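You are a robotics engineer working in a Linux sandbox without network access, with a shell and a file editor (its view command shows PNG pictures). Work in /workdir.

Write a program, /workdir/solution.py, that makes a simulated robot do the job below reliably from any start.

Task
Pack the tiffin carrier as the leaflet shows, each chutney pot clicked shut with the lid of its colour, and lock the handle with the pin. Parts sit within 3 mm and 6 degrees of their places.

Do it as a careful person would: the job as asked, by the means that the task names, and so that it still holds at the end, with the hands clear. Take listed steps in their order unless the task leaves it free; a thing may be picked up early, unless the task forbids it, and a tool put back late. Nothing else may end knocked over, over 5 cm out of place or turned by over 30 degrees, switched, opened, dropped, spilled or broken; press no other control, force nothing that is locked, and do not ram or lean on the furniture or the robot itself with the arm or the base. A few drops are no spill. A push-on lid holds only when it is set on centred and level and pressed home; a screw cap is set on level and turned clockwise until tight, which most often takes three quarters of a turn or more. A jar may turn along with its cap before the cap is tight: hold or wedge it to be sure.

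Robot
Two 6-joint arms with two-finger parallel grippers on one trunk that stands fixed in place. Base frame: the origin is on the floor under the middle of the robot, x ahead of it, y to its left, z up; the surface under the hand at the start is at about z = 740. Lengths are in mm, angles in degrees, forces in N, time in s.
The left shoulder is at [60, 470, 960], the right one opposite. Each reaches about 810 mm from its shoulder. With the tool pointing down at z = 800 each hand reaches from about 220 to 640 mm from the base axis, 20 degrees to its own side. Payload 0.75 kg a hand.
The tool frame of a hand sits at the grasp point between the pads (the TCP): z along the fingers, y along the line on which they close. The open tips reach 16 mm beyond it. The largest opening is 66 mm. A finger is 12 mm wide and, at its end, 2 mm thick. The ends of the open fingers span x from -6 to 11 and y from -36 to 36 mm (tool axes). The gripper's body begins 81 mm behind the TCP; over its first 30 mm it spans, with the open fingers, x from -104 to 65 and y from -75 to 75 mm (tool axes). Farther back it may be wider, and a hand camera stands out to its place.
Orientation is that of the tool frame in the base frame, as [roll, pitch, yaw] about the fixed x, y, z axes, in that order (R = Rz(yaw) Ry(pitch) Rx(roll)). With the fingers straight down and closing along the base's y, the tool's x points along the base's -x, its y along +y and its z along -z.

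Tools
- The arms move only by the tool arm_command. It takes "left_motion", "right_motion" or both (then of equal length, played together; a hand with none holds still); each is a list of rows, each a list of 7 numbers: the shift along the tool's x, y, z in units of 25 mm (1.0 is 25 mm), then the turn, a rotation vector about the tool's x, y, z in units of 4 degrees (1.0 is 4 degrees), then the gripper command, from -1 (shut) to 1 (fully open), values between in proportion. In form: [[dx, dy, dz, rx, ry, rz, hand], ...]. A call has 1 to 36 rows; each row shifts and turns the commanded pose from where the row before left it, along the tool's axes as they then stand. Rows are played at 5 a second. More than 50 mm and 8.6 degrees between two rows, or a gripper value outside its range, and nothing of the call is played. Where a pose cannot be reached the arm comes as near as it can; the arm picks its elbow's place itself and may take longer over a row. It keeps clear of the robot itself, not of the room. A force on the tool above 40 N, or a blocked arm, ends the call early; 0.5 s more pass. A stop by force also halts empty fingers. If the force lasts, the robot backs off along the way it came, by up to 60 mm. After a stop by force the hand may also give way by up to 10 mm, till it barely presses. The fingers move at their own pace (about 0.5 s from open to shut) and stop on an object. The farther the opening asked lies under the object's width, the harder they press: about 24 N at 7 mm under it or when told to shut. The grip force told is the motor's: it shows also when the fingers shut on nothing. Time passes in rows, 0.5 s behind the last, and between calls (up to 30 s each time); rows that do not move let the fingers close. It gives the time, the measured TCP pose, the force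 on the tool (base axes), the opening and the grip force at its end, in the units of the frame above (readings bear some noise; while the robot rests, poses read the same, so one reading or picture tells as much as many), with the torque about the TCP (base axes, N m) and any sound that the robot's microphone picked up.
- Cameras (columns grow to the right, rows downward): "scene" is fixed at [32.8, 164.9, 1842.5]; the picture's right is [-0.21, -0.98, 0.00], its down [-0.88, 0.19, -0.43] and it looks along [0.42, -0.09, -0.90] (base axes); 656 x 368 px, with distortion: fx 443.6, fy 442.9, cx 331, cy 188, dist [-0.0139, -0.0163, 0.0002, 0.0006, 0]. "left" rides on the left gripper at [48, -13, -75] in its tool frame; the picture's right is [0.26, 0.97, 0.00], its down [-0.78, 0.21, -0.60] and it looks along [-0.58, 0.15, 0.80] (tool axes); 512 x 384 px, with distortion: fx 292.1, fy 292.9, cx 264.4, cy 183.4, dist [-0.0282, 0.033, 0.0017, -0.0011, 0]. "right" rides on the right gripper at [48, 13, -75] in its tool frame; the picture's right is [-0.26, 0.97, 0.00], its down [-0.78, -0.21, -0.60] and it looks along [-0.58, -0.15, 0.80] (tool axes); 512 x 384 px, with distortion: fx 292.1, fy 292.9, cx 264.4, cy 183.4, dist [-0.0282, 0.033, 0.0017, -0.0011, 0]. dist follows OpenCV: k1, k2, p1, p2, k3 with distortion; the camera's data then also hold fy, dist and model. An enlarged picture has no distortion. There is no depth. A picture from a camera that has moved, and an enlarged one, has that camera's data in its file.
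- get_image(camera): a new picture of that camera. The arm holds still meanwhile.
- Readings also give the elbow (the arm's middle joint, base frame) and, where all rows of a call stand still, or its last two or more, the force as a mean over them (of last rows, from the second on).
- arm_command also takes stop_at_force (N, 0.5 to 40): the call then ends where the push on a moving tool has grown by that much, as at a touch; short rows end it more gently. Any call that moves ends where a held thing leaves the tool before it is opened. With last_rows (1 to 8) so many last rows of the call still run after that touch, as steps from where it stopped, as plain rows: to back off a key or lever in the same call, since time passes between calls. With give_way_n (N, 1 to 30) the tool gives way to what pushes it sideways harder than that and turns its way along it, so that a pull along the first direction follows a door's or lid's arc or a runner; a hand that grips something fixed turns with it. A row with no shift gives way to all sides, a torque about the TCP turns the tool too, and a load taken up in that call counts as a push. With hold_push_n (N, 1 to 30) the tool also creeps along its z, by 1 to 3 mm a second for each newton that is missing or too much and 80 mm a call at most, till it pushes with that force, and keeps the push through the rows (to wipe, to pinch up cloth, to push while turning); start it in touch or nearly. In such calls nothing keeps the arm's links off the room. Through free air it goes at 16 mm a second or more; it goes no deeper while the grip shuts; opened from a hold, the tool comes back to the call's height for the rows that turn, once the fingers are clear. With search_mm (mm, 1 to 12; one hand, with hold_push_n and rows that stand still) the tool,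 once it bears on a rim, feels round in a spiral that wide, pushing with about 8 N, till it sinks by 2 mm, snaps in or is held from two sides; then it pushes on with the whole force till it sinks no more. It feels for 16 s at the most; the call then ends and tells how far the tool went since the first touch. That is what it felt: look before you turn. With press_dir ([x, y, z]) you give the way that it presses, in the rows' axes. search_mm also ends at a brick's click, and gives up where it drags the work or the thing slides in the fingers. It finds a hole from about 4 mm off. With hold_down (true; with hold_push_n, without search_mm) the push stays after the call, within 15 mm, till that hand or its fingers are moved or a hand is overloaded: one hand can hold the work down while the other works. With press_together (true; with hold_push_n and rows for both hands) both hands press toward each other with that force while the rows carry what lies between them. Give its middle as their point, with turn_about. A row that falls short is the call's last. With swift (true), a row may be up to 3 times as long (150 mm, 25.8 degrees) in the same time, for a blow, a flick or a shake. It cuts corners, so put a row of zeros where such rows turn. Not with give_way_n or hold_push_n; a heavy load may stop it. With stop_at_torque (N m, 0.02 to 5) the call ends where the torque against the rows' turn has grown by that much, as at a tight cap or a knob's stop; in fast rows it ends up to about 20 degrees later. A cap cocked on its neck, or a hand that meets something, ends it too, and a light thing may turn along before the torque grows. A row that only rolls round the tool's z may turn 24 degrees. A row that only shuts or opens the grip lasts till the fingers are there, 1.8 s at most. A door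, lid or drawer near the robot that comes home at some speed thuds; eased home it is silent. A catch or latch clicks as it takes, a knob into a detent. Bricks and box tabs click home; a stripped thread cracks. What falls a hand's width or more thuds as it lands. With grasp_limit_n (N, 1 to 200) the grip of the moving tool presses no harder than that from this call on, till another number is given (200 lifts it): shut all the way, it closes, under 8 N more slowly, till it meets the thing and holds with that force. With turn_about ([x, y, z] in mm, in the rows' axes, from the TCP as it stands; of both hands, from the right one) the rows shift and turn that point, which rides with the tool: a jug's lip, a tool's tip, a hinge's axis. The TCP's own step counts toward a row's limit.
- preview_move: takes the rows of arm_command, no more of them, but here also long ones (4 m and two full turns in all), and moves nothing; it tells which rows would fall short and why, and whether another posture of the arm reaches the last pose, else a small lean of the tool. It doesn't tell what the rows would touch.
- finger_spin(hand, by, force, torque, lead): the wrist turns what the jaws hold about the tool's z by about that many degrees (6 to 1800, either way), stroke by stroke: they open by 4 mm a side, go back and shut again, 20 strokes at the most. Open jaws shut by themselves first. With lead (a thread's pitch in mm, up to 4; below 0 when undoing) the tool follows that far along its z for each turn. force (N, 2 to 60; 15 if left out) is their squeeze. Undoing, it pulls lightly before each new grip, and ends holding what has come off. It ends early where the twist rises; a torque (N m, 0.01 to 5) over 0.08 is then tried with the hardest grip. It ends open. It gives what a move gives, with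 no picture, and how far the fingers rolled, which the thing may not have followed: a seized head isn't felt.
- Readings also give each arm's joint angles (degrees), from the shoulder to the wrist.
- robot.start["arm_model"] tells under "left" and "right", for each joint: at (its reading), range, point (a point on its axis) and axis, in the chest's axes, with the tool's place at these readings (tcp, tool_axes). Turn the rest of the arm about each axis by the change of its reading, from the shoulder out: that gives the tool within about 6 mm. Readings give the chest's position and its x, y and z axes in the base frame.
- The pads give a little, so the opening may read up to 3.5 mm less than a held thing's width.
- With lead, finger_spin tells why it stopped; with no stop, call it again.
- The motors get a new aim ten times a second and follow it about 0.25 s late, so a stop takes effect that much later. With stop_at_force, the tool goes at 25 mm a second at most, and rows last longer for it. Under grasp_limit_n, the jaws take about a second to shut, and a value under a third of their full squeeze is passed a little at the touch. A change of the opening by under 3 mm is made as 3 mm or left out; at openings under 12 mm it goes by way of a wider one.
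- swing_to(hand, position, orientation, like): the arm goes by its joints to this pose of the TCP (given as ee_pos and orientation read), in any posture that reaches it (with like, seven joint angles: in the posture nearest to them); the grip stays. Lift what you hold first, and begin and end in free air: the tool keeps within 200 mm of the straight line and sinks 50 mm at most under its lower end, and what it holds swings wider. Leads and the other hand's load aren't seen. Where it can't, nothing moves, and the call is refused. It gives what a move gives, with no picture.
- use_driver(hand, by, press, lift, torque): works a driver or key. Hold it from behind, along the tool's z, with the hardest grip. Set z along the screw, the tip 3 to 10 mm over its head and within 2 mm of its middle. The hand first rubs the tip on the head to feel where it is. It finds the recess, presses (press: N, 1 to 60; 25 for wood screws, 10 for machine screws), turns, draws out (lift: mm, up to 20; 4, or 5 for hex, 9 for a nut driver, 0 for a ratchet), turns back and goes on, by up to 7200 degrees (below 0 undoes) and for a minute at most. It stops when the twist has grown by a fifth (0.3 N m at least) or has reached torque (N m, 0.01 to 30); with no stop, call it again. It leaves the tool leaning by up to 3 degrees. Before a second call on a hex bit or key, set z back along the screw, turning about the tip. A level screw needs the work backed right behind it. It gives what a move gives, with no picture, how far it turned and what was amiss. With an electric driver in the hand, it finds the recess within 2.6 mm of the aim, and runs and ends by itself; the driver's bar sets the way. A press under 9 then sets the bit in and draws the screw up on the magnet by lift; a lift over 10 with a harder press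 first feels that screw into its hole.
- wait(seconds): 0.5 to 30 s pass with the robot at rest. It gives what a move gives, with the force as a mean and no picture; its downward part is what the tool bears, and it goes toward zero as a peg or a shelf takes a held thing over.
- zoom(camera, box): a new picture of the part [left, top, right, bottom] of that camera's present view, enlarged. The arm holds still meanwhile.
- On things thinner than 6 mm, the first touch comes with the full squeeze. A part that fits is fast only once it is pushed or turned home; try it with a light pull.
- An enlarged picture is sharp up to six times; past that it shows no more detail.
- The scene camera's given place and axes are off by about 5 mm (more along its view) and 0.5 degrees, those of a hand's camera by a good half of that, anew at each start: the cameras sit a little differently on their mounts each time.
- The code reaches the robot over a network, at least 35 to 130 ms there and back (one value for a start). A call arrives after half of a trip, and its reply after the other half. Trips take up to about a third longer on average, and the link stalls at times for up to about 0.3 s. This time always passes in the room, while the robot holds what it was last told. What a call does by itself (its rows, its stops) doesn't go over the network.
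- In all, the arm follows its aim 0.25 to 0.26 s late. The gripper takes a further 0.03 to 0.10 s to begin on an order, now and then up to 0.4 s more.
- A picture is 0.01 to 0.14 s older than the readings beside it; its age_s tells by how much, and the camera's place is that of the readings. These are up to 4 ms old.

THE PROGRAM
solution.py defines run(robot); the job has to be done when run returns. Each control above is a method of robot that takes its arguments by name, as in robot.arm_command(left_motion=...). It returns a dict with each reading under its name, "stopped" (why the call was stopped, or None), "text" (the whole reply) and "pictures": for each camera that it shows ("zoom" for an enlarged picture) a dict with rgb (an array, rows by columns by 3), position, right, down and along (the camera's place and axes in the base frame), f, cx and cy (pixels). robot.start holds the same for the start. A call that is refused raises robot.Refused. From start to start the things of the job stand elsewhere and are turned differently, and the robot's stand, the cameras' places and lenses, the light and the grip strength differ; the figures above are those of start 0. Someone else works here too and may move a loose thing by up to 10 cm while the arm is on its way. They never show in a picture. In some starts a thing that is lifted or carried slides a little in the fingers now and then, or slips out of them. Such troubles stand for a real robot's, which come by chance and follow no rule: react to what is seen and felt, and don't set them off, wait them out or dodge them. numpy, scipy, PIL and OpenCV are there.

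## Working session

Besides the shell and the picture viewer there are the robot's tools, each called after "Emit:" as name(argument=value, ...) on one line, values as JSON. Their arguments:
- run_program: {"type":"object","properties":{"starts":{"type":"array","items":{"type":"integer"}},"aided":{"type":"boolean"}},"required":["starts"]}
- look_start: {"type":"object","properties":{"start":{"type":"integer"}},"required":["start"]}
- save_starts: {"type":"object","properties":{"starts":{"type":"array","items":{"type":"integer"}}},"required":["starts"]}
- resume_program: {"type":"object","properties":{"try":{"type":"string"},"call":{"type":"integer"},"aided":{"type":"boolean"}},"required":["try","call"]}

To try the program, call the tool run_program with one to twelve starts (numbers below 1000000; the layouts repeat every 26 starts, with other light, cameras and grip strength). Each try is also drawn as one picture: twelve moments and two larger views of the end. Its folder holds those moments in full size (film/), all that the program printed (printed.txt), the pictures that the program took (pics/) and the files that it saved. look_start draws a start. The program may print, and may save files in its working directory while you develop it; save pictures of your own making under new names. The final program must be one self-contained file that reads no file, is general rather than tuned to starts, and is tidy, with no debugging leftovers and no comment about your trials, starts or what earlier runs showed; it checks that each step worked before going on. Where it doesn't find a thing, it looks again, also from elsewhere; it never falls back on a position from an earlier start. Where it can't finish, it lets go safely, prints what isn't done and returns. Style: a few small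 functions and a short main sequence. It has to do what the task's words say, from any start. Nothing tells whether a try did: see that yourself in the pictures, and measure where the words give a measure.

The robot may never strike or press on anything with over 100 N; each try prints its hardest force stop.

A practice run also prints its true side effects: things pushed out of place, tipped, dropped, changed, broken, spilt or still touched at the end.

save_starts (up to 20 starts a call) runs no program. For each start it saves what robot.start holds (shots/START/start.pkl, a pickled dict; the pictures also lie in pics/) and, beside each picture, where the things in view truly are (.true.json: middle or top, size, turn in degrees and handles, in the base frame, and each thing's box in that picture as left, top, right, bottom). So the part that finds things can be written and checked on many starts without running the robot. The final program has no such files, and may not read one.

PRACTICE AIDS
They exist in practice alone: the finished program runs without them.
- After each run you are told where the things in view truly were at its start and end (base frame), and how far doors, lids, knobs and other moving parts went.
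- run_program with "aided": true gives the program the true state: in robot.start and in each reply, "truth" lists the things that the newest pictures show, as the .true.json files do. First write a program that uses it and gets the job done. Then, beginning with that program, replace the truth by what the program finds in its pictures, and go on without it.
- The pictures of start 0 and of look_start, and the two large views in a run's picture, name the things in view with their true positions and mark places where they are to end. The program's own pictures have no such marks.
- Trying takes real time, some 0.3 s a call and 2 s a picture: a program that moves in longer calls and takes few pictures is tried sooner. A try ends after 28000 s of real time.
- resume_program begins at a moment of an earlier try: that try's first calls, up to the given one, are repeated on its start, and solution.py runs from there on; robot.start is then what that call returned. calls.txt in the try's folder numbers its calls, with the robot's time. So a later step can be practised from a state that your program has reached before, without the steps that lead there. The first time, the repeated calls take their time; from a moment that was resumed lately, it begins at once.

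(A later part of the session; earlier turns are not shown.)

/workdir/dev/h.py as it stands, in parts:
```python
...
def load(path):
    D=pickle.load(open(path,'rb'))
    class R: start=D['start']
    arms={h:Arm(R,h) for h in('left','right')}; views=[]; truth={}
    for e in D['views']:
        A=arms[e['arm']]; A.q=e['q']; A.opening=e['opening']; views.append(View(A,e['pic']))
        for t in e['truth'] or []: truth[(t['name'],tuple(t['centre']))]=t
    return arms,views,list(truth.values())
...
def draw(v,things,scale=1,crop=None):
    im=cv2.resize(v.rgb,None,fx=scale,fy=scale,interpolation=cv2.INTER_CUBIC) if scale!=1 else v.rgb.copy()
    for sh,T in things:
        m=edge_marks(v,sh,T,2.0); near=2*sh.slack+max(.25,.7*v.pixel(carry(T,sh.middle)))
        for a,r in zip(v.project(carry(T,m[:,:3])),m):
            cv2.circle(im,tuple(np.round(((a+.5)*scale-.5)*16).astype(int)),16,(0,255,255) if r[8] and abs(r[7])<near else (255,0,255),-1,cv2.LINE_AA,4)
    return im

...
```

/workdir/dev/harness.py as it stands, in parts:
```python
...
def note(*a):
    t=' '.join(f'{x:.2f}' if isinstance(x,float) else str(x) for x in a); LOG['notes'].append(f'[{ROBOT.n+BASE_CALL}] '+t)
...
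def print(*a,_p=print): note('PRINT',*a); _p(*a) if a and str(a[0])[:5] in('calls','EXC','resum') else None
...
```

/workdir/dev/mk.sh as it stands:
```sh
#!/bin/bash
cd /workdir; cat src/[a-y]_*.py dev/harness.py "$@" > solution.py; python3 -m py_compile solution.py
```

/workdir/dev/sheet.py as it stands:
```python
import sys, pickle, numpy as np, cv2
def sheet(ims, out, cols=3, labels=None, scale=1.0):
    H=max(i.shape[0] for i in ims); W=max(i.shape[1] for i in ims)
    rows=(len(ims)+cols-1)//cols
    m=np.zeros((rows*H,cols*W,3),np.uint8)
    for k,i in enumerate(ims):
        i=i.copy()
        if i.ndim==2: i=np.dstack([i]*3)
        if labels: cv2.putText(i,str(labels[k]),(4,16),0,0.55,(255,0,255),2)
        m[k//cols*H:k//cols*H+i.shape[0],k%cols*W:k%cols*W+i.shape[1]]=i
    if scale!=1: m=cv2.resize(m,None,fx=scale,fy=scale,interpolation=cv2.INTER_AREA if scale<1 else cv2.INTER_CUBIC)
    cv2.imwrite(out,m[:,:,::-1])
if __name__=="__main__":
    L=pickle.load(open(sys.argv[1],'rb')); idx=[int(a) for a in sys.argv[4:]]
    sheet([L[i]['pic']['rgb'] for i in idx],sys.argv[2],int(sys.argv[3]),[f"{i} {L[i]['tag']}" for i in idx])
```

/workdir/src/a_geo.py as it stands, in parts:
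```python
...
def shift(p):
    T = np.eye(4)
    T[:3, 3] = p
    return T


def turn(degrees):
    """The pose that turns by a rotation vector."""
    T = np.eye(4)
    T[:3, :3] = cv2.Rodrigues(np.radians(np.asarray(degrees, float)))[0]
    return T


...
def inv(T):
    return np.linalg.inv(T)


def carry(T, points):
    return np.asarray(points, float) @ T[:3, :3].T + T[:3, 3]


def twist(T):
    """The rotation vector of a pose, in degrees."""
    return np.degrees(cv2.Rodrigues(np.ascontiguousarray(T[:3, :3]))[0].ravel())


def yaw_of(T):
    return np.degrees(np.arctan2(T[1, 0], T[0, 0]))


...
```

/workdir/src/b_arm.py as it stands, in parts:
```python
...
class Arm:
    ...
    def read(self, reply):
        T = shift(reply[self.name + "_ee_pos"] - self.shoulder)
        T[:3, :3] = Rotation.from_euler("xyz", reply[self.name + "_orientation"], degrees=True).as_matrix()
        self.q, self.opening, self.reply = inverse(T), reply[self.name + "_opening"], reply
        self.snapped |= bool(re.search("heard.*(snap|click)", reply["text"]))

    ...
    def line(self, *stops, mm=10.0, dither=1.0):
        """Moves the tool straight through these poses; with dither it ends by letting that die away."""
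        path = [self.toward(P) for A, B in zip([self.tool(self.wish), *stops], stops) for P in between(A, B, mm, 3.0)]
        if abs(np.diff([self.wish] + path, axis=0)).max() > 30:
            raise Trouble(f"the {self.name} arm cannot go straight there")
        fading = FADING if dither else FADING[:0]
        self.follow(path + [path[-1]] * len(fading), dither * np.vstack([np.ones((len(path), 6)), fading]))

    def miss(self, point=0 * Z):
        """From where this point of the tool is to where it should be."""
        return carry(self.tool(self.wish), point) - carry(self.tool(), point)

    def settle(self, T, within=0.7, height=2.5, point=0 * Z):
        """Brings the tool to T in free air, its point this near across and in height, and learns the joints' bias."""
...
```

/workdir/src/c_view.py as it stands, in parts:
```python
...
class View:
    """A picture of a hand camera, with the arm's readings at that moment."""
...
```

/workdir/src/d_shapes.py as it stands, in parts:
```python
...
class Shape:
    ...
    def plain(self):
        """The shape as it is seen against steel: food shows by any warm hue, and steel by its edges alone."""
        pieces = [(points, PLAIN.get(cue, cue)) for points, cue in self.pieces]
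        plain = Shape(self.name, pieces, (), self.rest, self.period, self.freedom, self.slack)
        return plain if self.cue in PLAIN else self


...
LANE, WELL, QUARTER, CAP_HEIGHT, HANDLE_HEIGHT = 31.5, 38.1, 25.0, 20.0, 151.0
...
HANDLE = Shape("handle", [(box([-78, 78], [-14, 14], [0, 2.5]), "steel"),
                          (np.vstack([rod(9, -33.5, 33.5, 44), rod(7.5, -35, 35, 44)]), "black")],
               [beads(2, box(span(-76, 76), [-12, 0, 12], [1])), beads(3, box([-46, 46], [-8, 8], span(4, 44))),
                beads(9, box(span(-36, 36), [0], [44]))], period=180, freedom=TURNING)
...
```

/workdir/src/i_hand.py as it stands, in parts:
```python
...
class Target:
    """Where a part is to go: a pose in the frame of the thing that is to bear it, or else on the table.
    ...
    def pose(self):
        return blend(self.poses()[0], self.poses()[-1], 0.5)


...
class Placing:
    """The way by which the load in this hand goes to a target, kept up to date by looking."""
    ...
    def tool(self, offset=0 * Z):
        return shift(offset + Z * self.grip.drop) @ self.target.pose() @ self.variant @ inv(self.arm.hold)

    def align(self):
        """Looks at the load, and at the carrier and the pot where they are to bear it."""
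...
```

```bash
cd /workdir && echo == 220; grep -v "fit#.*hand" runs/042_start220/notes.txt | sed -n 1,22p | cut -c1-200; echo == 208; awk -F'[][]' '$2>=238 && $2<=515' runs/042_start208/notes.txt | grep -v "fit#.*uprights\|fit#.*handle  " | cut -c1-200 | head -90; python3 - <<'P'
import pickle,numpy as np
np.set_printoptions(precision=1,suppress=True,linewidth=200)
L=pickle.load(open('/workdir/runs/042_start208/log.pkl','rb'))
for m in L['moves']:
    if 288<=m['n']<=333: print(m['n'],m['rows'],m['miss'],m['force'])
P
```

```text
== 220
[69] checkpoint survey t 130.30
[69] BIAS ribbed tin [ 3.9  1.  -0. ]
[69] PLAN ribbed tin left 0.06 l0 t0 d0 [416.  307.7 740.2] -> [539.4 134.  746.2]
[78]   jaws 0.00 -> 2.90 F 26.60 miss [ 0.1 -1.   0.2] [ 0.1 -0.8  0.2]
[82] checkpoint holding ribbed tin t 194.30
[83]   SOUND heard: thud []
[84] PRINT the left arm stopped: stopped in row 7 (left hand): the held thing left the tool; the commanded pose is now the measured one
[86]   jaws 66.00 -> 65.50 F 0.10 miss [ 0.7 -0.2  0.1] [ 0.6 -0.  -0.1]
[89]   jaws 66.00 -> 65.50 F 0.10 miss [ 0.2 -0.3 -1.8] [ 0.2 -0.3 -1.9]
[92]   jaws 66.00 -> 65.50 F 0.00 miss [-0.6 -0.6 -1.2] [-0.5 -0.6 -1.1]
[93] FOUND ribbed tin upturned False [511.2 148.3 734.8] [([-206.0, -195.0, 48.0], 30)]
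[93] PLAN ribbed tin left 0.09 l0 t0 d0 [511.2 148.3 734.8] -> [539.4 134.  746.2]
[97]   fit#63 ribbed tin  0.07 [ 0.5 -0.2  0.1] [ 0.  0. -0.]
[97]   fit#64 tin  0.11 [ 0.3 -0.3 -0.1] [ 0.  0. -0.]
[97] PRINT the carrier is not where it was
[99]   jaws 66.00 -> 65.50 F 0.00 miss [0.1 0.6 1.4] [0.  0.7 1.7]
[102]   jaws 66.00 -> 65.50 F 0.10 miss [0.4 1.6 3.2] [0.4 1.6 3.3]
[105]   jaws 66.00 -> 65.50 F 0.10 miss [0.3 0.5 0.7] [0.3 0.5 0.5]
[106]   fit#65 ribbed tin  0.03 [ 0.5 -1.2 -0.5] [ 3.1 -0.9 -0.8]
[108]   jaws 66.00 -> 65.50 F 0.10 miss [-0.   0.8 -2.8] [-0.   0.8 -2.7]
[142]   jaws 66.00 -> 65.90 F 0.10 miss [0. 0. 0.] [-0.6 -0.4  1.8]
[175] FOUND ribbed tin upturned False None [([-208.0, -197.0, 48.0], 29)]
== 208
[238] checkpoint quartered tin t 672.60
[238] PLAN tiffin lid left 0.09 l10 t0 d0 [554.4 247.5 739.9] -> [512.  101.  871.7]
[242]   fit#80 tiffin lid hand 1.00 [-0.   0.5 -0.2] [0. 0. 0.]
[246]   fit#81 tiffin lid hand 1.00 [ 0.  -0.2 -0.1] [0. 0. 0.]
[248]   jaws 0.00 -> 34.20 F 33.30 miss [ 0.4 -0.1 -0.2] [ 0.   0.2 -0.4]
[251]   fit#82 tiffin lid hand 0.89 [-0.3 -0.6 -0. ] [-0.5 -1.5  0. ]
[252] checkpoint holding tiffin lid t 712.40
[256]   fit#83 tiffin lid hand 0.75 [ 0.  0. -0.] [ 0.  -0.2  0. ]
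[256]   fit#84 quartered tin  0.00 [ 0. -0.  0.] [0. 0. 0.]
[258]   fit#85 tiffin lid hand 0.75 [-0. -0.  0.] [-0.  0.  0.]
[258]   fit#86 quartered tin  0.00 [ 0. -0.  0.] [0. 0. 0.]
[262]   lower calls 4 [-0.6  0.6 -0.1]
[263]   jaws 39.00 -> 39.50 F 0.20 miss [-0.6  0.5 -4.8] [-0.6  0.9 -4.2]
[267]   jaws 66.00 -> 66.00 F 0.00 miss [0.8 1.3 0.6] [1.8 0.5 0.5]
[268]   fit#87 tiffin lid  0.92 [0.1 0.3 0.3] [0.3 0.  0. ]
[268]   fit#88 tiffin lid  0.92 [-0.  0. -0.] [0. 0. 0.]
[270]   jaws 66.00 -> 66.00 F 0.10 miss [-0.4  0.  -2.1] [-0.4  0.  -2.1]
[271]   fit#89 knob  1.00 [0.  0.5 0.2] [0. 0. 0.]
[271]   fit#90 knob  1.00 [-0.1 -0.   0.1] [0. 0. 0.]
[271]   fit#91 tiffin lid  0.65 [-0.   0.   0.7] [-4.2  0.5  0. ]
[271]   fit#92 base  0.95 [ 0.2 -0.1 -0. ] [0. 0. 0.]
[271]   seat [-0.2  0.1  0. ] [-4.2  0.5  0. ]
[271] SEEN tiffin lid [-0.1 -0.3  0.3] [ 0.   0.  -0.2] 0.92 misfit 0.46 in carrier [0.1 0.2] [([-0.0, 0.0, 141.0], '', 0)]
[272] checkpoint tiffin lid t 768.20
[272] PLAN handle left 0.09 l0 t20 d0 [403.2  61.  761.6] -> [512.3 101.3 890.7]
[276]   fit#98 handle hand 0.76 [ 2.   0.6 -3.6] [0.  0.  0.4]
[279]   fit#99 handle hand 0.67 [-0.3  0.8 -1.2] [ 0.   0.  -0.3]
[281]   jaws 0.00 -> 17.00 F 32.60 miss [ 0.2  0.8 -1.5] [ 0.1  0.4 -1.6]
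[284]   fit#100 handle hand 0.66 [ 0.7  0.5 -0.6] [-0.3  1.6 -0.1]
[285] checkpoint holding handle t 802.90
[289]   fit#101 handle hand 0.78 [ 0.   0.2 -0. ] [-0.3 -0.1 -0.5]
[289]   fit#102 tiffin lid  0.94 [-0.3  0.  -0.5] [0. 0. 0.]
[291]   fit#103 handle hand 0.76 [0.  0.2 0.1] [-0.6 -0.5 -0.4]
[291]   fit#104 tiffin lid  1.00 [-0.1  0.1 -0.3] [0. 0. 0.]
[332]   lower calls 41 [-1.8 -4.3 18.8]
[332] PRINT the handle does not go down into its place
[339]   fit#105 handle hand 0.61 [ 0.3  0.1 -1.6] [-0.6  5.3 -0.9]
[341]   jaws 22.00 -> 22.00 F 0.30 miss [-0.9  1.7 -2.1] [-0.3  2.  -2.5]
[345]   jaws 66.00 -> 66.00 F 0.10 miss [-1.   0.8 -4.9] [-1.   0.9 -4.9]
[348]   jaws 66.00 -> 66.00 F 0.20 miss [-1.6  2.3 -1.9] [-1.6  2.3 -1.9]
[351]   jaws 66.00 -> 66.00 F 0.20 miss [ 0.1  1.8 -0.8] [ 0.1  1.8 -0.9]
[352] FOUND handle upturned False [402.3  58.7 760.5] [([409.0, 57.0, 786.0], 0)]
[354]   jaws 66.00 -> 66.00 F 0.10 miss [ 0.3  0.3 -3.8] [ 0.5  0.4 -3.9]
[357]   jaws 66.00 -> 66.00 F 0.00 miss [ 0.9  1.3 -3. ] [ 0.7  0.9 -2.8]
[360]   jaws 66.00 -> 66.00 F 0.10 miss [ 1.4 -0.5 -2.8] [ 1.4 -0.4 -2.8]
[361]   fit#106 tiffin lid  0.77 [-0.3  0.3  0.9] [0. 0. 0.]
[361] PLAN handle left 0.09 l0 t20 d0 [402.3  58.7 760.5] -> [511.7 101.7 890.7]
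[366]   fit#107 handle hand 0.74 [ 1.   0.6 -1.7] [0.  0.  0.3]
[370]   fit#108 handle hand 0.71 [-0.   0.6 -2.1] [-0.   0.  -0.2]
[372]   jaws 0.00 -> 17.00 F 33.50 miss [-1.  -0.3 -1.2] [-1.  -0.3 -1.2]
[375]   fit#109 handle hand 0.65 [ 0.5  1.3 -0.1] [ 0.9  0.9 -0.1]
[376] checkpoint holding handle t 1137.90
[380]   fit#110 handle hand 0.72 [-0.3  0.2  0.4] [-0.  -0.2 -0.6]
[380]   fit#111 tiffin lid  0.94 [-0.1  0.3 -0.7] [0. 0. 0.]
[382]   fit#112 handle hand 0.76 [-0.2  0.2  0.3] [-0.1 -0.2 -0.6]
[382]   fit#113 tiffin lid  0.97 [-0.1 -0.2 -0.2] [0. 0. 0.]
[416]   lower calls 34 [ -6.3 -13.3   4.5]
[417]   jaws 22.00 -> 22.00 F 0.70 miss [ 4.6 11.  -9.8] [ 0.2  1.9 -7.6]
[421]   jaws 66.00 -> 66.00 F 0.00 miss [-0.1 -0.9  0.2] [ 0.4 -1.6 -0.5]
[422]   fit#114 tiffin lid  0.75 [-0.2 -0.1  1. ] [0. 0. 0.]
[422] SEEN handle [-1.9  2.4 -0.6] [ 0.   0.  -0.8] 0.67 misfit 1.29 in carrier [-1.9  2.4] [([-9.0, 2.0, 182.0], 2.0, 15)]
[422] SLIDE handle [-1.9  2.4  0. ]
[426]   fit#117 tiffin lid  0.31 [-0.3  0.  -0.4] [0. 0. 0.]
[426]   fit#118 tiffin lid  0.31 [-0.3  0.  -0.4] [0. 0. 0.]
[431]   fit#119 tiffin lid  0.33 [-0.6  0.4 -0.7] [0. 0. 0.]
[431]   fit#120 tiffin lid  0.33 [-0.6  0.4 -0.7] [0. 0. 0.]
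[433]   jaws 0.00 -> 16.50 F 33.20 miss [-1.3  0.2 -1.4] [-0.5  0.1 -1.2]
[438]   jaws 22.00 -> 22.00 F 0.00 miss [ 0.1 -0.3  1.9] [-0.2 -0.3 -0.2]
[442]   jaws 66.00 -> 66.00 F 0.10 miss [-1.1 -2.7 -0.9] [-1.4 -2.3 -0.3]
[443]   fit#121 tiffin lid  0.75 [1.4 2.  0.2] [0. 0. 0.]
[443] SEEN handle [-1.5  2.4 -1.6] [0.  0.  2.1] 0.66 misfit 1.19 in carrier [-1.5  2.4] [([-9.0, 3.0, 182.0], 2.0, 15)]
[443] SLIDE handle [-1.5  2.4  0. ]
[447]   fit#124 tiffin lid  0.32 [-0.3 -0.3 -0.5] [0. 0. 0.]
[447]   fit#125 tiffin lid  0.32 [-0.3 -0.3 -0.5] [0. 0. 0.]
[452]   fit#126 tiffin lid  0.37 [-0.2  0.3 -0.8] [0. 0. 0.]
[452]   fit#127 tiffin lid  0.37 [-0.2  0.3 -0.8] [0. 0. 0.]
[454]   jaws 0.00 -> 15.00 F 32.80 miss [-0.9  0.5  0.7] [-0.9  0.3  0.8]
[463]   jaws 22.00 -> 22.00 F 0.30 miss [-0.   1.3 -0.5] [-1.5 -0.2 -0.7]
[467]   jaws 66.00 -> 66.00 F 0.10 miss [-2.2 -1.9 -0.8] [-2.1 -1.8 -0.9]
[468]   fit#128 tiffin lid  0.75 [-0.4  0.3  0.2] [0. 0. 0.]
[468] SEEN handle [-3.7 -1.6  0.5] [0.  0.  1.1] 0.58 misfit 1.70 in carrier [-3.7 -1.6] [([-9.0, -1.0, 181.0], 0.0, 15)]
[468] SLIDE handle [-3.7 -1.6  0. ]
[473]   fit#131 tiffin lid  0.36 [-0.4  0.1 -0.5] [0. 0. 0.]
[473]   fit#132 tiffin lid  0.36 [-0.4  0.1 -0.5] [0. 0. 0.]
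[477]   fit#133 tiffin lid  0.33 [-0.3  0.2 -0.8] [0. 0. 0.]
[477]   fit#134 tiffin lid  0.33 [-0.3  0.2 -0.8] [0. 0. 0.]
[479]   jaws 0.00 -> 16.50 F 33.60 miss [ 1.5 -0.5 -0.6] [ 1.5 -0.5 -0.6]
[486]   jaws 22.00 -> 22.00 F 0.00 miss [ 0.6 -0.1  1.3] [-1.4 -2.5  1.1]
[490]   jaws 66.00 -> 65.80 F 0.10 miss [-2.6 -3.4  0.6] [-2.1 -4.3  0.2]
[491]   fit#135 tiffin lid  0.77 [-0.1  0.5  0.2] [0. 0. 0.]
288 20 [ 0.2 -0.9 -1.9] [-7.1, 6.0, -3.4]
290 20 [ 0.3 -1.5  1.4] [-4.8, 4.8, -4.5]
292 20 [0.9 0.  3.5] [8.4, -7.4, 0.4]
293 20 [-0.8 -1.   3.1] [8.2, -8.0, 1.2]
294 20 [ 0.7  0.4 -0.2] [5.4, -5.0, -1.0]
295 22 [-0.2 -1.  -6.4] [0.0, -1.8, 1.5]
296 21 [ 0.4 -0.4  0.2] [7.0, -6.6, 0.7]
297 22 [-0.2 -0.6 -6.2] [1.0, -1.2, 1.3]
298 21 [ 0.9  1.  -2.8] [4.6, -4.2, 1.2]
299 20 [-0.8 -1.  -2.4] [2.3, -2.9, 0.5]
300 20 [ 0.8 -0.3 -2. ] [-8.3, 7.9, -4.2]
301 20 [-0.3 -1.   3.2] [1.8, -1.8, -1.2]
302 20 [-0.7 -0.4  3.4] [8.1, -7.1, 0.9]
303 20 [ 0.5 -0.1  3.5] [8.4, -7.5, -0.2]
304 20 [-0.6  0.2 -2.8] [5.0, -3.8, 0.9]
305 22 [-1.6 -0.7 -6.2] [8.0, -7.6, 6.6]
306 21 [ 0.3 -0.5  1.7] [2.2, -1.7, -2.9]
307 20 [ 0.4 -1.  -2. ] [-5.3, 4.7, -3.7]
308 20 [-1.4 -1.5 -2.1] [0.7, -0.7, -2.2]
309 20 [ 0.6 -1.2  3.5] [-2.8, 2.0, -2.9]
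310 20 [-0.3  1.6 -1.4] [0.3, -0.9, -0.4]
311 20 [-0.1 -0.  -0.3] [2.5, -2.4, -1.0]
312 22 [-1.4 -1.  -6. ] [-4.5, 6.0, -2.5]
313 21 [-1.1  0.2 -0.5] [6.9, -5.2, 1.1]
314 20 [ 0.3  0.8 -1.4] [5.5, -5.3, 0.6]
315 20 [-0.4 -1.7  1.7] [-4.0, 3.4, -3.8]
316 20 [ 0.2 -1.7  3.1] [-3.1, 2.3, -4.3]
317 20 [-0.9 -0.6 -0.9] [5.5, -5.9, 1.3]
318 20 [ 0.1 -0.4  0.6] [-4.0, 4.8, -3.5]
319 22 [-0.6 -0.2 -5.8] [1.8, -1.6, 0.8]
320 20 [-1.9  0.7 -8.6] [0.6, -0.4, 3.0]
321 21 [-0.4 -0.9  2.7] [7.5, -7.0, 0.3]
322 20 [-0.7  0.4  0.2] [8.4, -6.5, 1.0]
323 22 [-0.1 -0.5 -5.8] [-5.3, 6.0, -2.4]
324 20 [-0.5 -0.2 -9. ] [-7.0, 7.2, -2.8]
325 21 [ 0.6  1.2 -4. ] [3.6, -3.8, -0.3]
326 20 [-0.9  0.2 -0.1] [7.1, -5.3, 1.5]
327 20 [ 0.3 -1.3  4.4] [9.4, -8.4, 1.0]
328 20 [ 0.6  0.7 -0.5] [4.4, -3.1, -2.0]
329 20 [-0.  -1.5 -1.5] [3.7, -3.1, -0.9]
330 20 [-0.   0.7 -1.7] [1.0, -1.8, -2.6]
331 22 [-0.2 -0.2 -5.8] [-1.6, 2.0, -1.2]
332 20 [ 1.7  1.3 -6.8] [0.7, -1.8, 0.8]
333 2 [ 1.9  1.  -1.6] [-4.7, 4.3, -3.6]
```

```bash
cd /workdir && cat dev/pz.py | head -20; python3 dev/pz.py 4 042_start208:262:293 042_start208:376:423 042_start220:79:125
```

```text
# usage: pz.py cols run:from:to ...   zoom pictures by call number
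import sys,cv2,glob; sys.path.insert(0,'/workdir/dev')
from sheet import sheet
ims=[];lab=[]
for a in sys.argv[2:]:
    r,lo,hi=a.split(':')
    fs=sorted(glob.glob(f'/workdir/runs/{r}/pics/*_zoom.png'),key=lambda f:int(f.split('/')[-1].split('_')[0]))
    zs=[int(l.split()[0]) for l in open(f'/workdir/runs/{r}/calls.txt') if 'zoom' in l]
    for f,z in zip(fs,zs[len(zs)-len(fs):]):
        if int(lo)<=z<=int(hi): ims.append(cv2.resize(cv2.imread(f)[:,:,::-1],(400,300))); lab.append(f'{r[-3:]} {z}')
sheet(ims,'/workdir/tmp/a.png',int(sys.argv[1]),lab)
```

View /workdir/tmp/a.png

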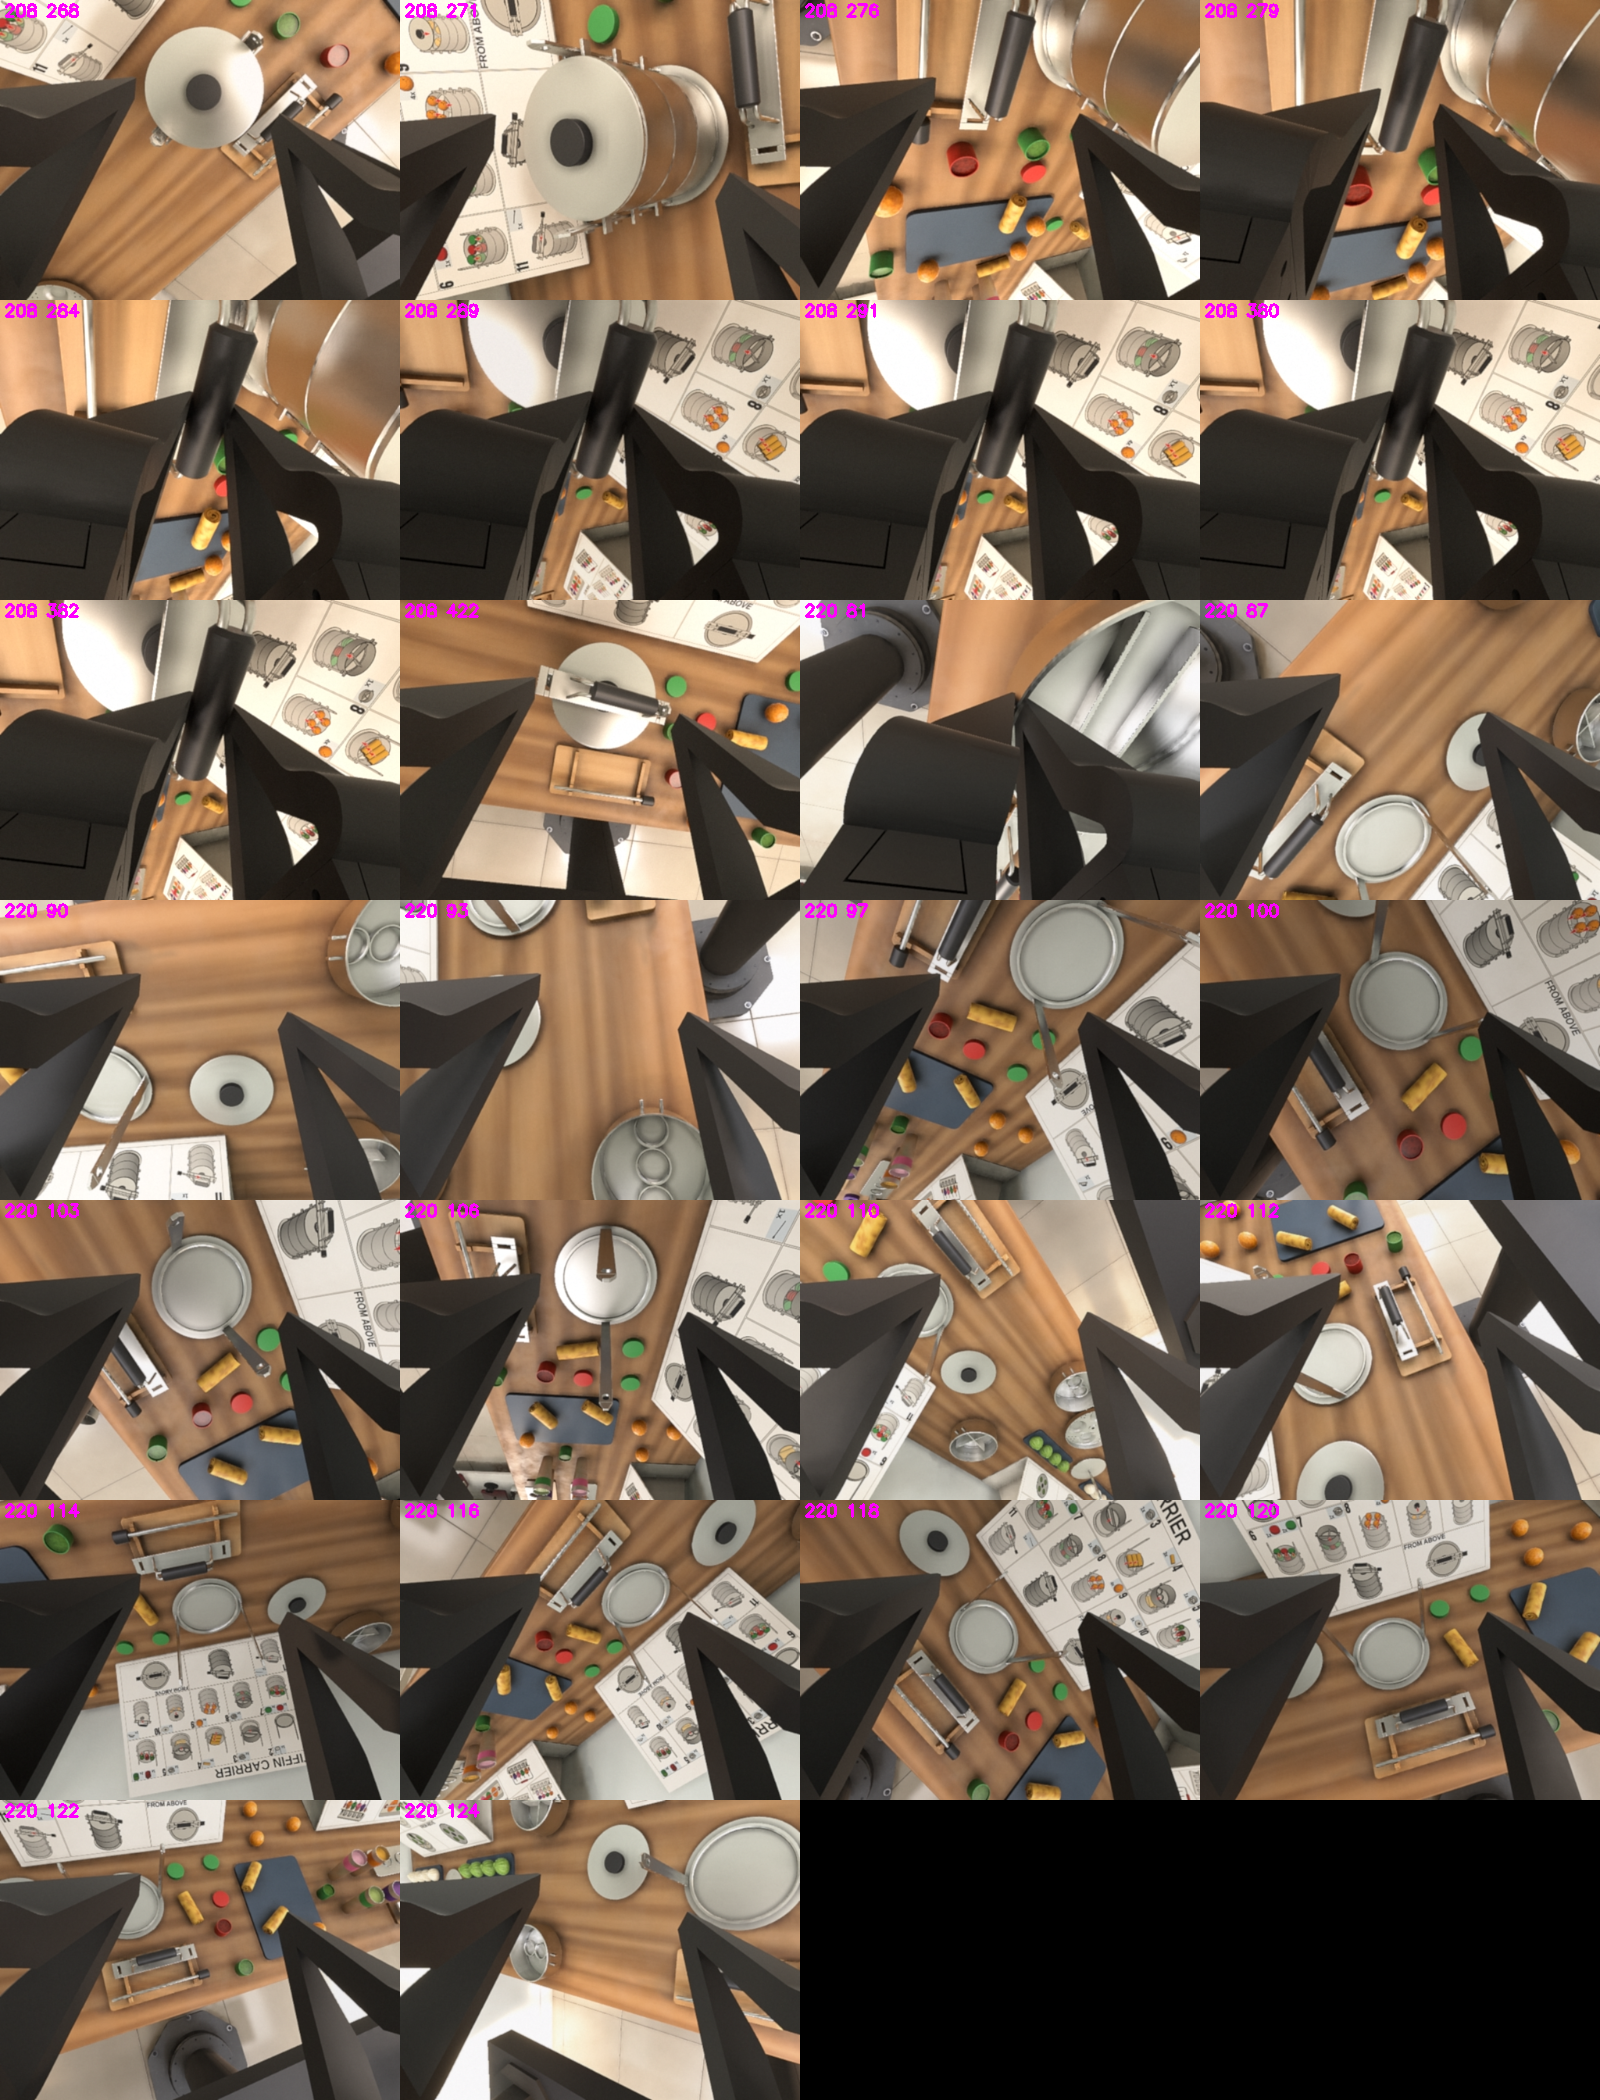

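```bash
cd /workdir && cat > tmp/t11.py <<'P'
__name__='x'
exec(open('/workdir/dev/rb.py').read())
np.set_printoptions(precision=1,suppress=True)
def unpack(d):
    v=View.__new__(View); v.__dict__.update(d); v.rgb=cv2.imdecode(d['jpg'],1); v.smooth=cv2.GaussianBlur(v.rgb.astype(np.float32),(0,0),0.7)*d['tint']; v.clear=cv2.imdecode(d['clear'],0).astype(np.float32); return v
ims=[];lab=[]
for s in (208,214,228,216):
    L=pickle.load(open(f'runs/042_start{s}/log.pkl','rb')); F=L['fits']; print('==',s)
    first=next(f['n'] for f in F if f['name']=='handle'); k=0
    for i,f in enumerate(F):
        if f['name']=='uprights' and first-8<f['n']<first: print(i,f['n'],'posts',yaw_of(f['T']).round(1),round(f['share'],2))
        if f['name']=='handle' and f['n']<first+(150 if s==208 else 40) and k<(12 if s==208 else 7):
            k+=1; T=f['T']; v=unpack(f['views'][0])
            print(i,f['n'],'handle',T[:3,3],'yaw',yaw_of(T).round(1),'z-axis',T[:2,2]*57.3,round(f['share'],2),'in tool',carry(inv(v.tool)@T,Z*44),twist(inv(v.tool)@T@turn(Z*0)))
            if s==208 and i in (98,99,100,103) or s==208 and f['n']==422 and len(ims)<5 or s==228 and k==5: ims.append(draw(v,[(HANDLE.plain(),T)],1.25)); lab.append(f'{s} {f["n"]}')
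sheet(ims,'/workdir/tmp/a.png',3,lab)
P
python3 tmp/t11.py
```

```text
== 208
93 271 posts 84.0 0.47
94 271 posts 85.7 0.5
95 271 posts 87.8 0.79
96 271 posts 88.8 0.65
97 271 posts 91.6 0.56
98 276 handle [403.8  59.  758. ] yaw -89.7 z-axis [0. 0.] 0.76 in tool [-0.8  0.2 73.9] [  0.6 177.3  30.7]
99 279 handle [404.6  59.2 756.8] yaw -90.0 z-axis [0. 0.] 0.67 in tool [ 2.2 -0.2 32.5] [ -0.8 177.3  31. ]
100 284 handle [403.6  61.8 793.6] yaw -89.7 z-axis [ 0.  -1.6] 0.66 in tool [ 3.  0. 11.] [  -0.3 -176.   -30.5]
101 289 handle [512.3 102.  928. ] yaw -91.6 z-axis [-0.1  0.3] 0.78 in tool [ 3.   0.2 10.9] [  -1.1 -176.3  -30. ]
103 291 handle [512.1 102.7 919. ] yaw -91.7 z-axis [-0.3  0.3] 0.76 in tool [ 3.   0.2 11.1] [  -0.8 -176.7  -29.7]
105 339 handle [404.4  61.9 798.6] yaw -87.3 z-axis [-0.5 -4.9] 0.61 in tool [2.9 0.  9.3] [  -3.1 -171.1  -28.8]
107 366 handle [402.9  57.7 758.8] yaw -89.6 z-axis [-0.1 -0.5] 0.74 in tool [ 1.7 -0.9 73. ] [  0.7 177.2  31.4]
108 370 handle [403.4  57.7 756.7] yaw -89.8 z-axis [-0.1 -0.5] 0.71 in tool [ 1.3 -1.4 32.3] [ -0.5 177.1  31.5]
109 375 handle [400.5  61.  792.2] yaw -89.4 z-axis [ 1.5 -1.8] 0.65 in tool [ 2.1 -0.  10.6] [  -0.2 -176.1  -32.9]
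110 380 handle [511.4 101.4 923.8] yaw -91.7 z-axis [0.2 0.1] 0.72 in tool [ 1.8  0.2 11. ] [  -1.1 -176.3  -32.9]
112 382 handle [511.3 101.9 917.4] yaw -91.6 z-axis [0.2 0.3] 0.76 in tool [ 2.   0.2 10.9] [  -1.1 -176.5  -32.8]
115 422 handle [509.3  99.9 890. ] yaw 87.3 z-axis [-0.9 -2.1] 0.67 in tool [-38.7  16.5 124.6] [-111.2  110.4  -28.4]
== 214
153 277 posts 89.2 0.68
154 277 posts 91.8 0.74
155 277 posts 92.6 0.76
156 277 posts 94.9 0.59
157 277 posts 96.8 0.47
158 282 handle [354.8 110.9 759.8] yaw -89.2 z-axis [0. 0.] 0.62 in tool [ 0.3  0.6 70.8] [ -0.4 174.2  14.9]
159 286 handle [355.3 110.7 757.3] yaw -89.2 z-axis [0. 0.] 0.72 in tool [ 1.7  0.4 32.1] [ -0.6 174.3  14.9]
160 291 handle [354.5 109.4 792.9] yaw -90.1 z-axis [0.5 0.9] 0.66 in tool [ 1.3  0.3 10.5] [ -1.3 173.1  15. ]
161 296 handle [478.2 145.1 927. ] yaw -86.5 z-axis [ 0.9 -1.7] 0.81 in tool [ 1.3  0.6 10.1] [ -0.1 174.9  16.3]
163 298 handle [477.1 144.9 917.5] yaw -87.1 z-axis [ 0.  -2.2] 0.81 in tool [ 1.3  0.3 10.3] [ -0.9 175.2  14.6]
166 310 handle [477.1 143.3 892.9] yaw 92.6 z-axis [-0.3 -1.3] 0.89 in tool [-38.2  12.3 120.3] [-148.7   83.7  -28.3]
167 310 handle [477.  143.5 892.3] yaw 92.7 z-axis [0. 0.] 0.85 in tool [-37.7  11.4 121.1] [-148.5   83.9  -30.3]
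== 228
282 359 posts 91.0 0.51
283 359 posts 93.2 0.43
284 359 posts 95.2 0.6
285 359 posts 97.0 0.46
286 359 posts 99.3 0.37
287 364 handle [359.7 109.3 759.2] yaw -89.7 z-axis [0. 0.] 0.74 in tool [ 0.7 -0.2 72.7] [  -0.3 -179.1  -15.7]
288 368 handle [359.8 109.  757.9] yaw -89.9 z-axis [0. 0.] 0.7 in tool [ 2.2 -0.1 31.6] [   0.1 -179.2  -15.6]
289 373 handle [358.1 111.1 793.7] yaw -89.8 z-axis [ 0.4 -1.5] 0.62 in tool [ 1.9  0.1 10.9] [  -0.4 -177.9  -15.7]
290 378 handle [496.4 136.7 928.2] yaw -84.1 z-axis [-0.4 -0.4] 0.83 in tool [ 2.3  0.2 10.5] [  -1.2 -177.7  -14.9]
292 380 handle [496.8 138.3 922. ] yaw -84.3 z-axis [ 0.2 -0.3] 0.8 in tool [ 2.3  0.2 10.5] [  -1.1 -177.7  -15.7]
295 391 handle [495.2 136.7 891.1] yaw 95.4 z-axis [-0.4  1.5] 0.86 in tool [-43.9   8.8 130.4] [-78.9 139.3 -35.7]
296 391 handle [494.9 137.1 891.7] yaw 95.6 z-axis [0. 0.] 0.83 in tool [-43.2   9.3 129.9] [-78.6 138.  -34.7]
== 216
93 263 posts 84.5 0.26
94 263 posts 86.7 0.38
95 263 posts 88.9 0.71
96 263 posts 89.7 0.59
97 263 posts 92.6 0.32
98 268 handle [345.7 216.3 759.7] yaw -86.1 z-axis [0. 0.] 0.7 in tool [ 0.9  0.8 72.8] [ -0.  174.3  15.1]
99 271 handle [345.9 215.8 757.1] yaw -86.3 z-axis [0. 0.] 0.77 in tool [ 1.3  0.4 33.2] [ -0.9 174.3  15.1]
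100 276 handle [345.1 214.8 794.9] yaw -86.4 z-axis [0.1 1.4] 0.72 in tool [ 1.7  0.6 11.2] [ -0.5 173.   14.8]
101 281 handle [470.6 236.4 927.2] yaw -90.7 z-axis [-0.2 -2. ] 0.85 in tool [ 1.7  0.6 10.5] [ -0.1 175.1  14.3]
103 283 handle [469.3 236.6 920. ] yaw -90.9 z-axis [ 0.1 -2.3] 0.83 in tool [ 1.7  0.6 10.4] [ -0.1 175.1  14.3]
106 300 handle [469.6 235.3 892.3] yaw 88.9 z-axis [-0.3 -1.2] 0.86 in tool [-40.1  11.  129.4] [-149.5   84.6  -29. ]
107 300 handle [469.5 235.5 891.8] yaw 88.9 z-axis [0. 0.] 0.84 in tool [-39.6  10.1 130.2] [-149.4   84.8  -30.8]
```

View /workdir/tmp/a.png

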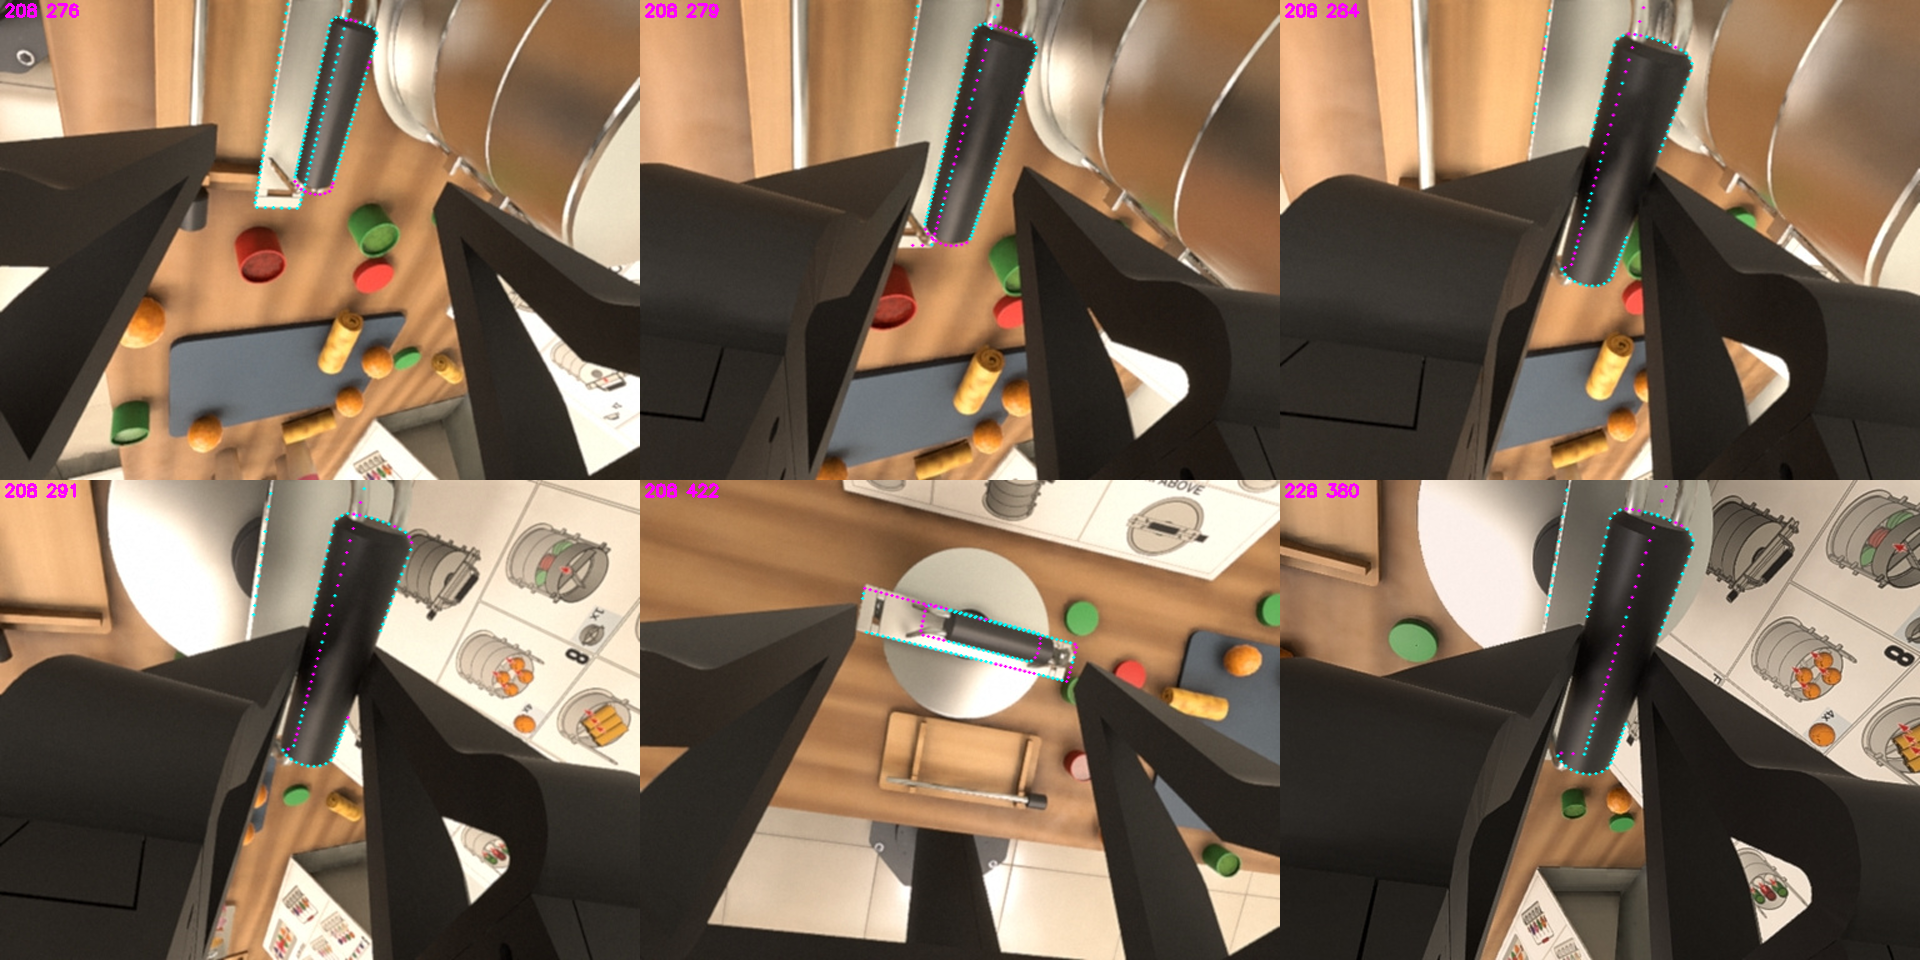

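```bash
cd /workdir && cat > dev/e10.py <<'P'
def truths(w,arm,tag):
    T=ROBOT.get_image(camera='left').get('truth') or []
    note('TRUE',tag,[(t['name'][:9],t['centre'],t['yaw'],t['tilt']) for t in T if t['name'] in ('tiffin carrier','carrying handle','tiffin lid')])
    H=arm.tool()@arm.hold; note('  believed handle',carry(H,HANDLE.middle),yaw_of(H),H[:2,2]*57.3,'carrier',w.carrier.pose[:3,3],yaw_of(w.carrier.pose),'miss',arm.miss())
def experiment(w,tag):
    WATCH[0]=True; arm=w.packer; tg=Target(shift(Z*HANDLE_HEIGHT),w.carrier); placing=Placing(w,arm,tg)
    placing.align(); arm.line(placing.tool(Z*30.3)); placing.align()
    T=placing.tool(); along=w.carrier.pose[:3,0]; across=np.cross(Z,along)
    arm.settle(shift(Z*30.3)@T); truths(w,arm,'brink')
    for name,aside in (('0',0*along),('+4.5a',4.5*along),('-4.5a',-4.5*along),('+4x',4*across),('-4x',-4*across)):
        arm.settle(shift(aside+Z*30.3)@T); arm.line(shift(aside+Z*14)@T,mm=6.0); truths(w,arm,name)
        if arm.miss()[2]>-4: break
P
dev/mk.sh tmp/e1_head.py dev/e10.py
```

```text
(no output)
```

Emit:
resume_program(try="042_start208", call=285, aided=true)

```text
start 208: the program ran to its end; ended at 993 s after 46 calls; force stops 0; side effects: tf handle is still touched; picture: runs/043_start208/film.png
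truly, at the start (base frame, mm): tiffin carrier middle [545.0, 80.0, 827.0], turned -90.0 degrees; ribbed tin middle [397.0, 255.0, 764.0], turned 171.0 degrees; three well tin middle [407.0, 454.0, 764.0], turned -120.0 degrees; quartered tin middle [625.0, 411.0, 764.0], turned -175.0 degrees; cheela roll middle [712.0, -301.0, 753.0], turned -41.0 degrees; cheela roll middle [521.0, -383.0, 753.0], turned 14.0 degrees; cheela roll middle [503.0, -182.0, 761.0], turned -91.0 degrees; laddoo middle [385.0, -310.0, 764.0], turned -90.0 degrees; laddoo middle [330.0, -128.0, 756.0], turned -4.0 degrees; laddoo middle [555.0, -310.0, 764.0], turned -90.0 degrees; laddoo middle [562.0, -226.0, 764.0], turned -90.0 degrees; green chutney pot middle [493.0, -45.0, 753.0], turned 96.0 degrees; red chutney pot middle [408.0, -68.0, 753.0], turned 149.0 degrees; green chutney pot middle [317.0, -278.0, 753.0], turned 2.0 degrees; tiffin lid middle [562.0, 246.0, 749.0], turned -87.0 degrees; carrying handle middle [410.0, 59.0, 786.0], turned -90.0 degrees
truly, at the end (base frame, mm): tiffin carrier middle [519.0, 99.0, 827.0], turned -92.0 degrees; ribbed tin middle [519.0, 99.0, 770.0], turned -92.0 degrees; three well tin middle [519.0, 99.0, 812.0], turned 88.0 degrees; quartered tin middle [519.0, 99.0, 854.0], turned -92.0 degrees; cheela roll middle [712.0, -301.0, 753.0], turned -41.0 degrees; cheela roll middle [521.0, -383.0, 753.0], turned 14.0 degrees; cheela roll middle [503.0, -182.0, 761.0], turned -91.0 degrees; laddoo middle [385.0, -310.0, 764.0], turned -90.0 degrees; laddoo middle [555.0, -310.0, 764.0], turned -90.0 degrees; laddoo middle [562.0, -226.0, 764.0], turned -90.0 degrees; green chutney pot middle [493.0, -45.0, 753.0], turned 96.0 degrees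; red chutney pot middle [408.0, -68.0, 753.0], turned 149.0 degrees; green chutney pot middle [317.0, -278.0, 753.0], turned 2.0 degrees; tiffin lid middle [519.0, 99.0, 881.0], turned -69.0 degrees; carrying handle middle [520.0, 101.0, 941.0], turned -91.0 degrees; tiffin pin middle [361.0, 59.0, 763.0], turned 0.0 degrees
resumed holding handle 0.6
calls 46 real 171 cpu 2
```

```bash
cd /workdir && cp bak/final_e.py solution.py; d=$(ls -d runs/043*); echo $d; cat $d/notes.txt | cut -c1-260
```

```text
runs/043_start208
[285] PRINT resumed holding handle 0.60
[289]   fit#0 handle hand 0.73 [ 0.1  0.2 -0.1] [-0.3 -0.1 -0.5]
[289]   fit#1 tiffin lid  0.92 [-0.3 -0.  -0.5] [0. 0. 0.]
[291]   fit#2 handle hand 0.80 [ 0.1  0.2 -0. ] [-0.9 -0.3 -0.5]
[291]   fit#3 tiffin lid  0.94 [ 0.  -0.2 -0.3] [0. 0. 0.]
[300] TRUE brink [('tiffin ca', [519.0, 99.0, 827.0], -92.0, 0), ('tiffin li', [519.0, 99.0, 881.0], -69.0, 0), ('carrying ', [519.0, 100.0, 953.0], -92.0, 2)]
[300]   believed handle [513.  100.8 949.5] -92.13 [-0.2  0.3] carrier [512.  101.1 738.8] 87.84 miss [-1.   0.1 -2.9]
[310] TRUE 0 [('tiffin ca', [519.0, 99.0, 827.0], -92.0, 0), ('tiffin li', [519.0, 99.0, 881.0], -69.0, 0), ('carrying ', [519.0, 102.0, 941.0], -91.0, 2)]
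[310]   believed handle [513.9 101.8 937.9] -91.93 [-0.6  0.4] carrier [512.  101.1 738.8] 87.84 miss [-1.6 -0.9 -7.5]
[315] TRUE +4.5a [('tiffin ca', [519.0, 99.0, 827.0], -92.0, 0), ('tiffin li', [519.0, 99.0, 881.0], -69.0, 0), ('carrying ', [518.0, 105.0, 941.0], -91.0, 3)]
[315]   believed handle [513.1 105.  938.4] -92.06 [-0.7  0.6] carrier [512.  101.1 738.8] 87.84 miss [-0.6  0.3 -8.1]
[323] TRUE -4.5a [('tiffin ca', [519.0, 99.0, 827.0], -92.0, 0), ('tiffin li', [519.0, 99.0, 881.0], -69.0, 0), ('carrying ', [517.0, 97.0, 941.0], -91.0, 4)]
[323]   believed handle [513.2  96.7 937.9] -92.10 [-0.7  0.6] carrier [512.  101.1 738.8] 87.84 miss [-1.1 -0.3 -7.5]
[327] TRUE +4x [('tiffin ca', [519.0, 99.0, 827.0], -92.0, 0), ('tiffin li', [519.0, 99.0, 881.0], -69.0, 0), ('carrying ', [515.0, 99.0, 940.0], -91.0, 4)]
[327]   believed handle [511.3  99.1 936.8] -92.24 [-0.9  0.6] carrier [512.  101.1 738.8] 87.84 miss [-2.8  1.8 -6.4]
[331] TRUE -4x [('tiffin ca', [519.0, 99.0, 827.0], -92.0, 0), ('tiffin li', [519.0, 99.0, 881.0], -69.0, 0), ('carrying ', [520.0, 101.0, 941.0], -91.0, 5)]
[331]   believed handle [516.7 100.5 937.4] -92.31 [-0.6  0.4] carrier [512.  101.1 738.8] 87.84 miss [-0.4  0.2 -7.1]
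```

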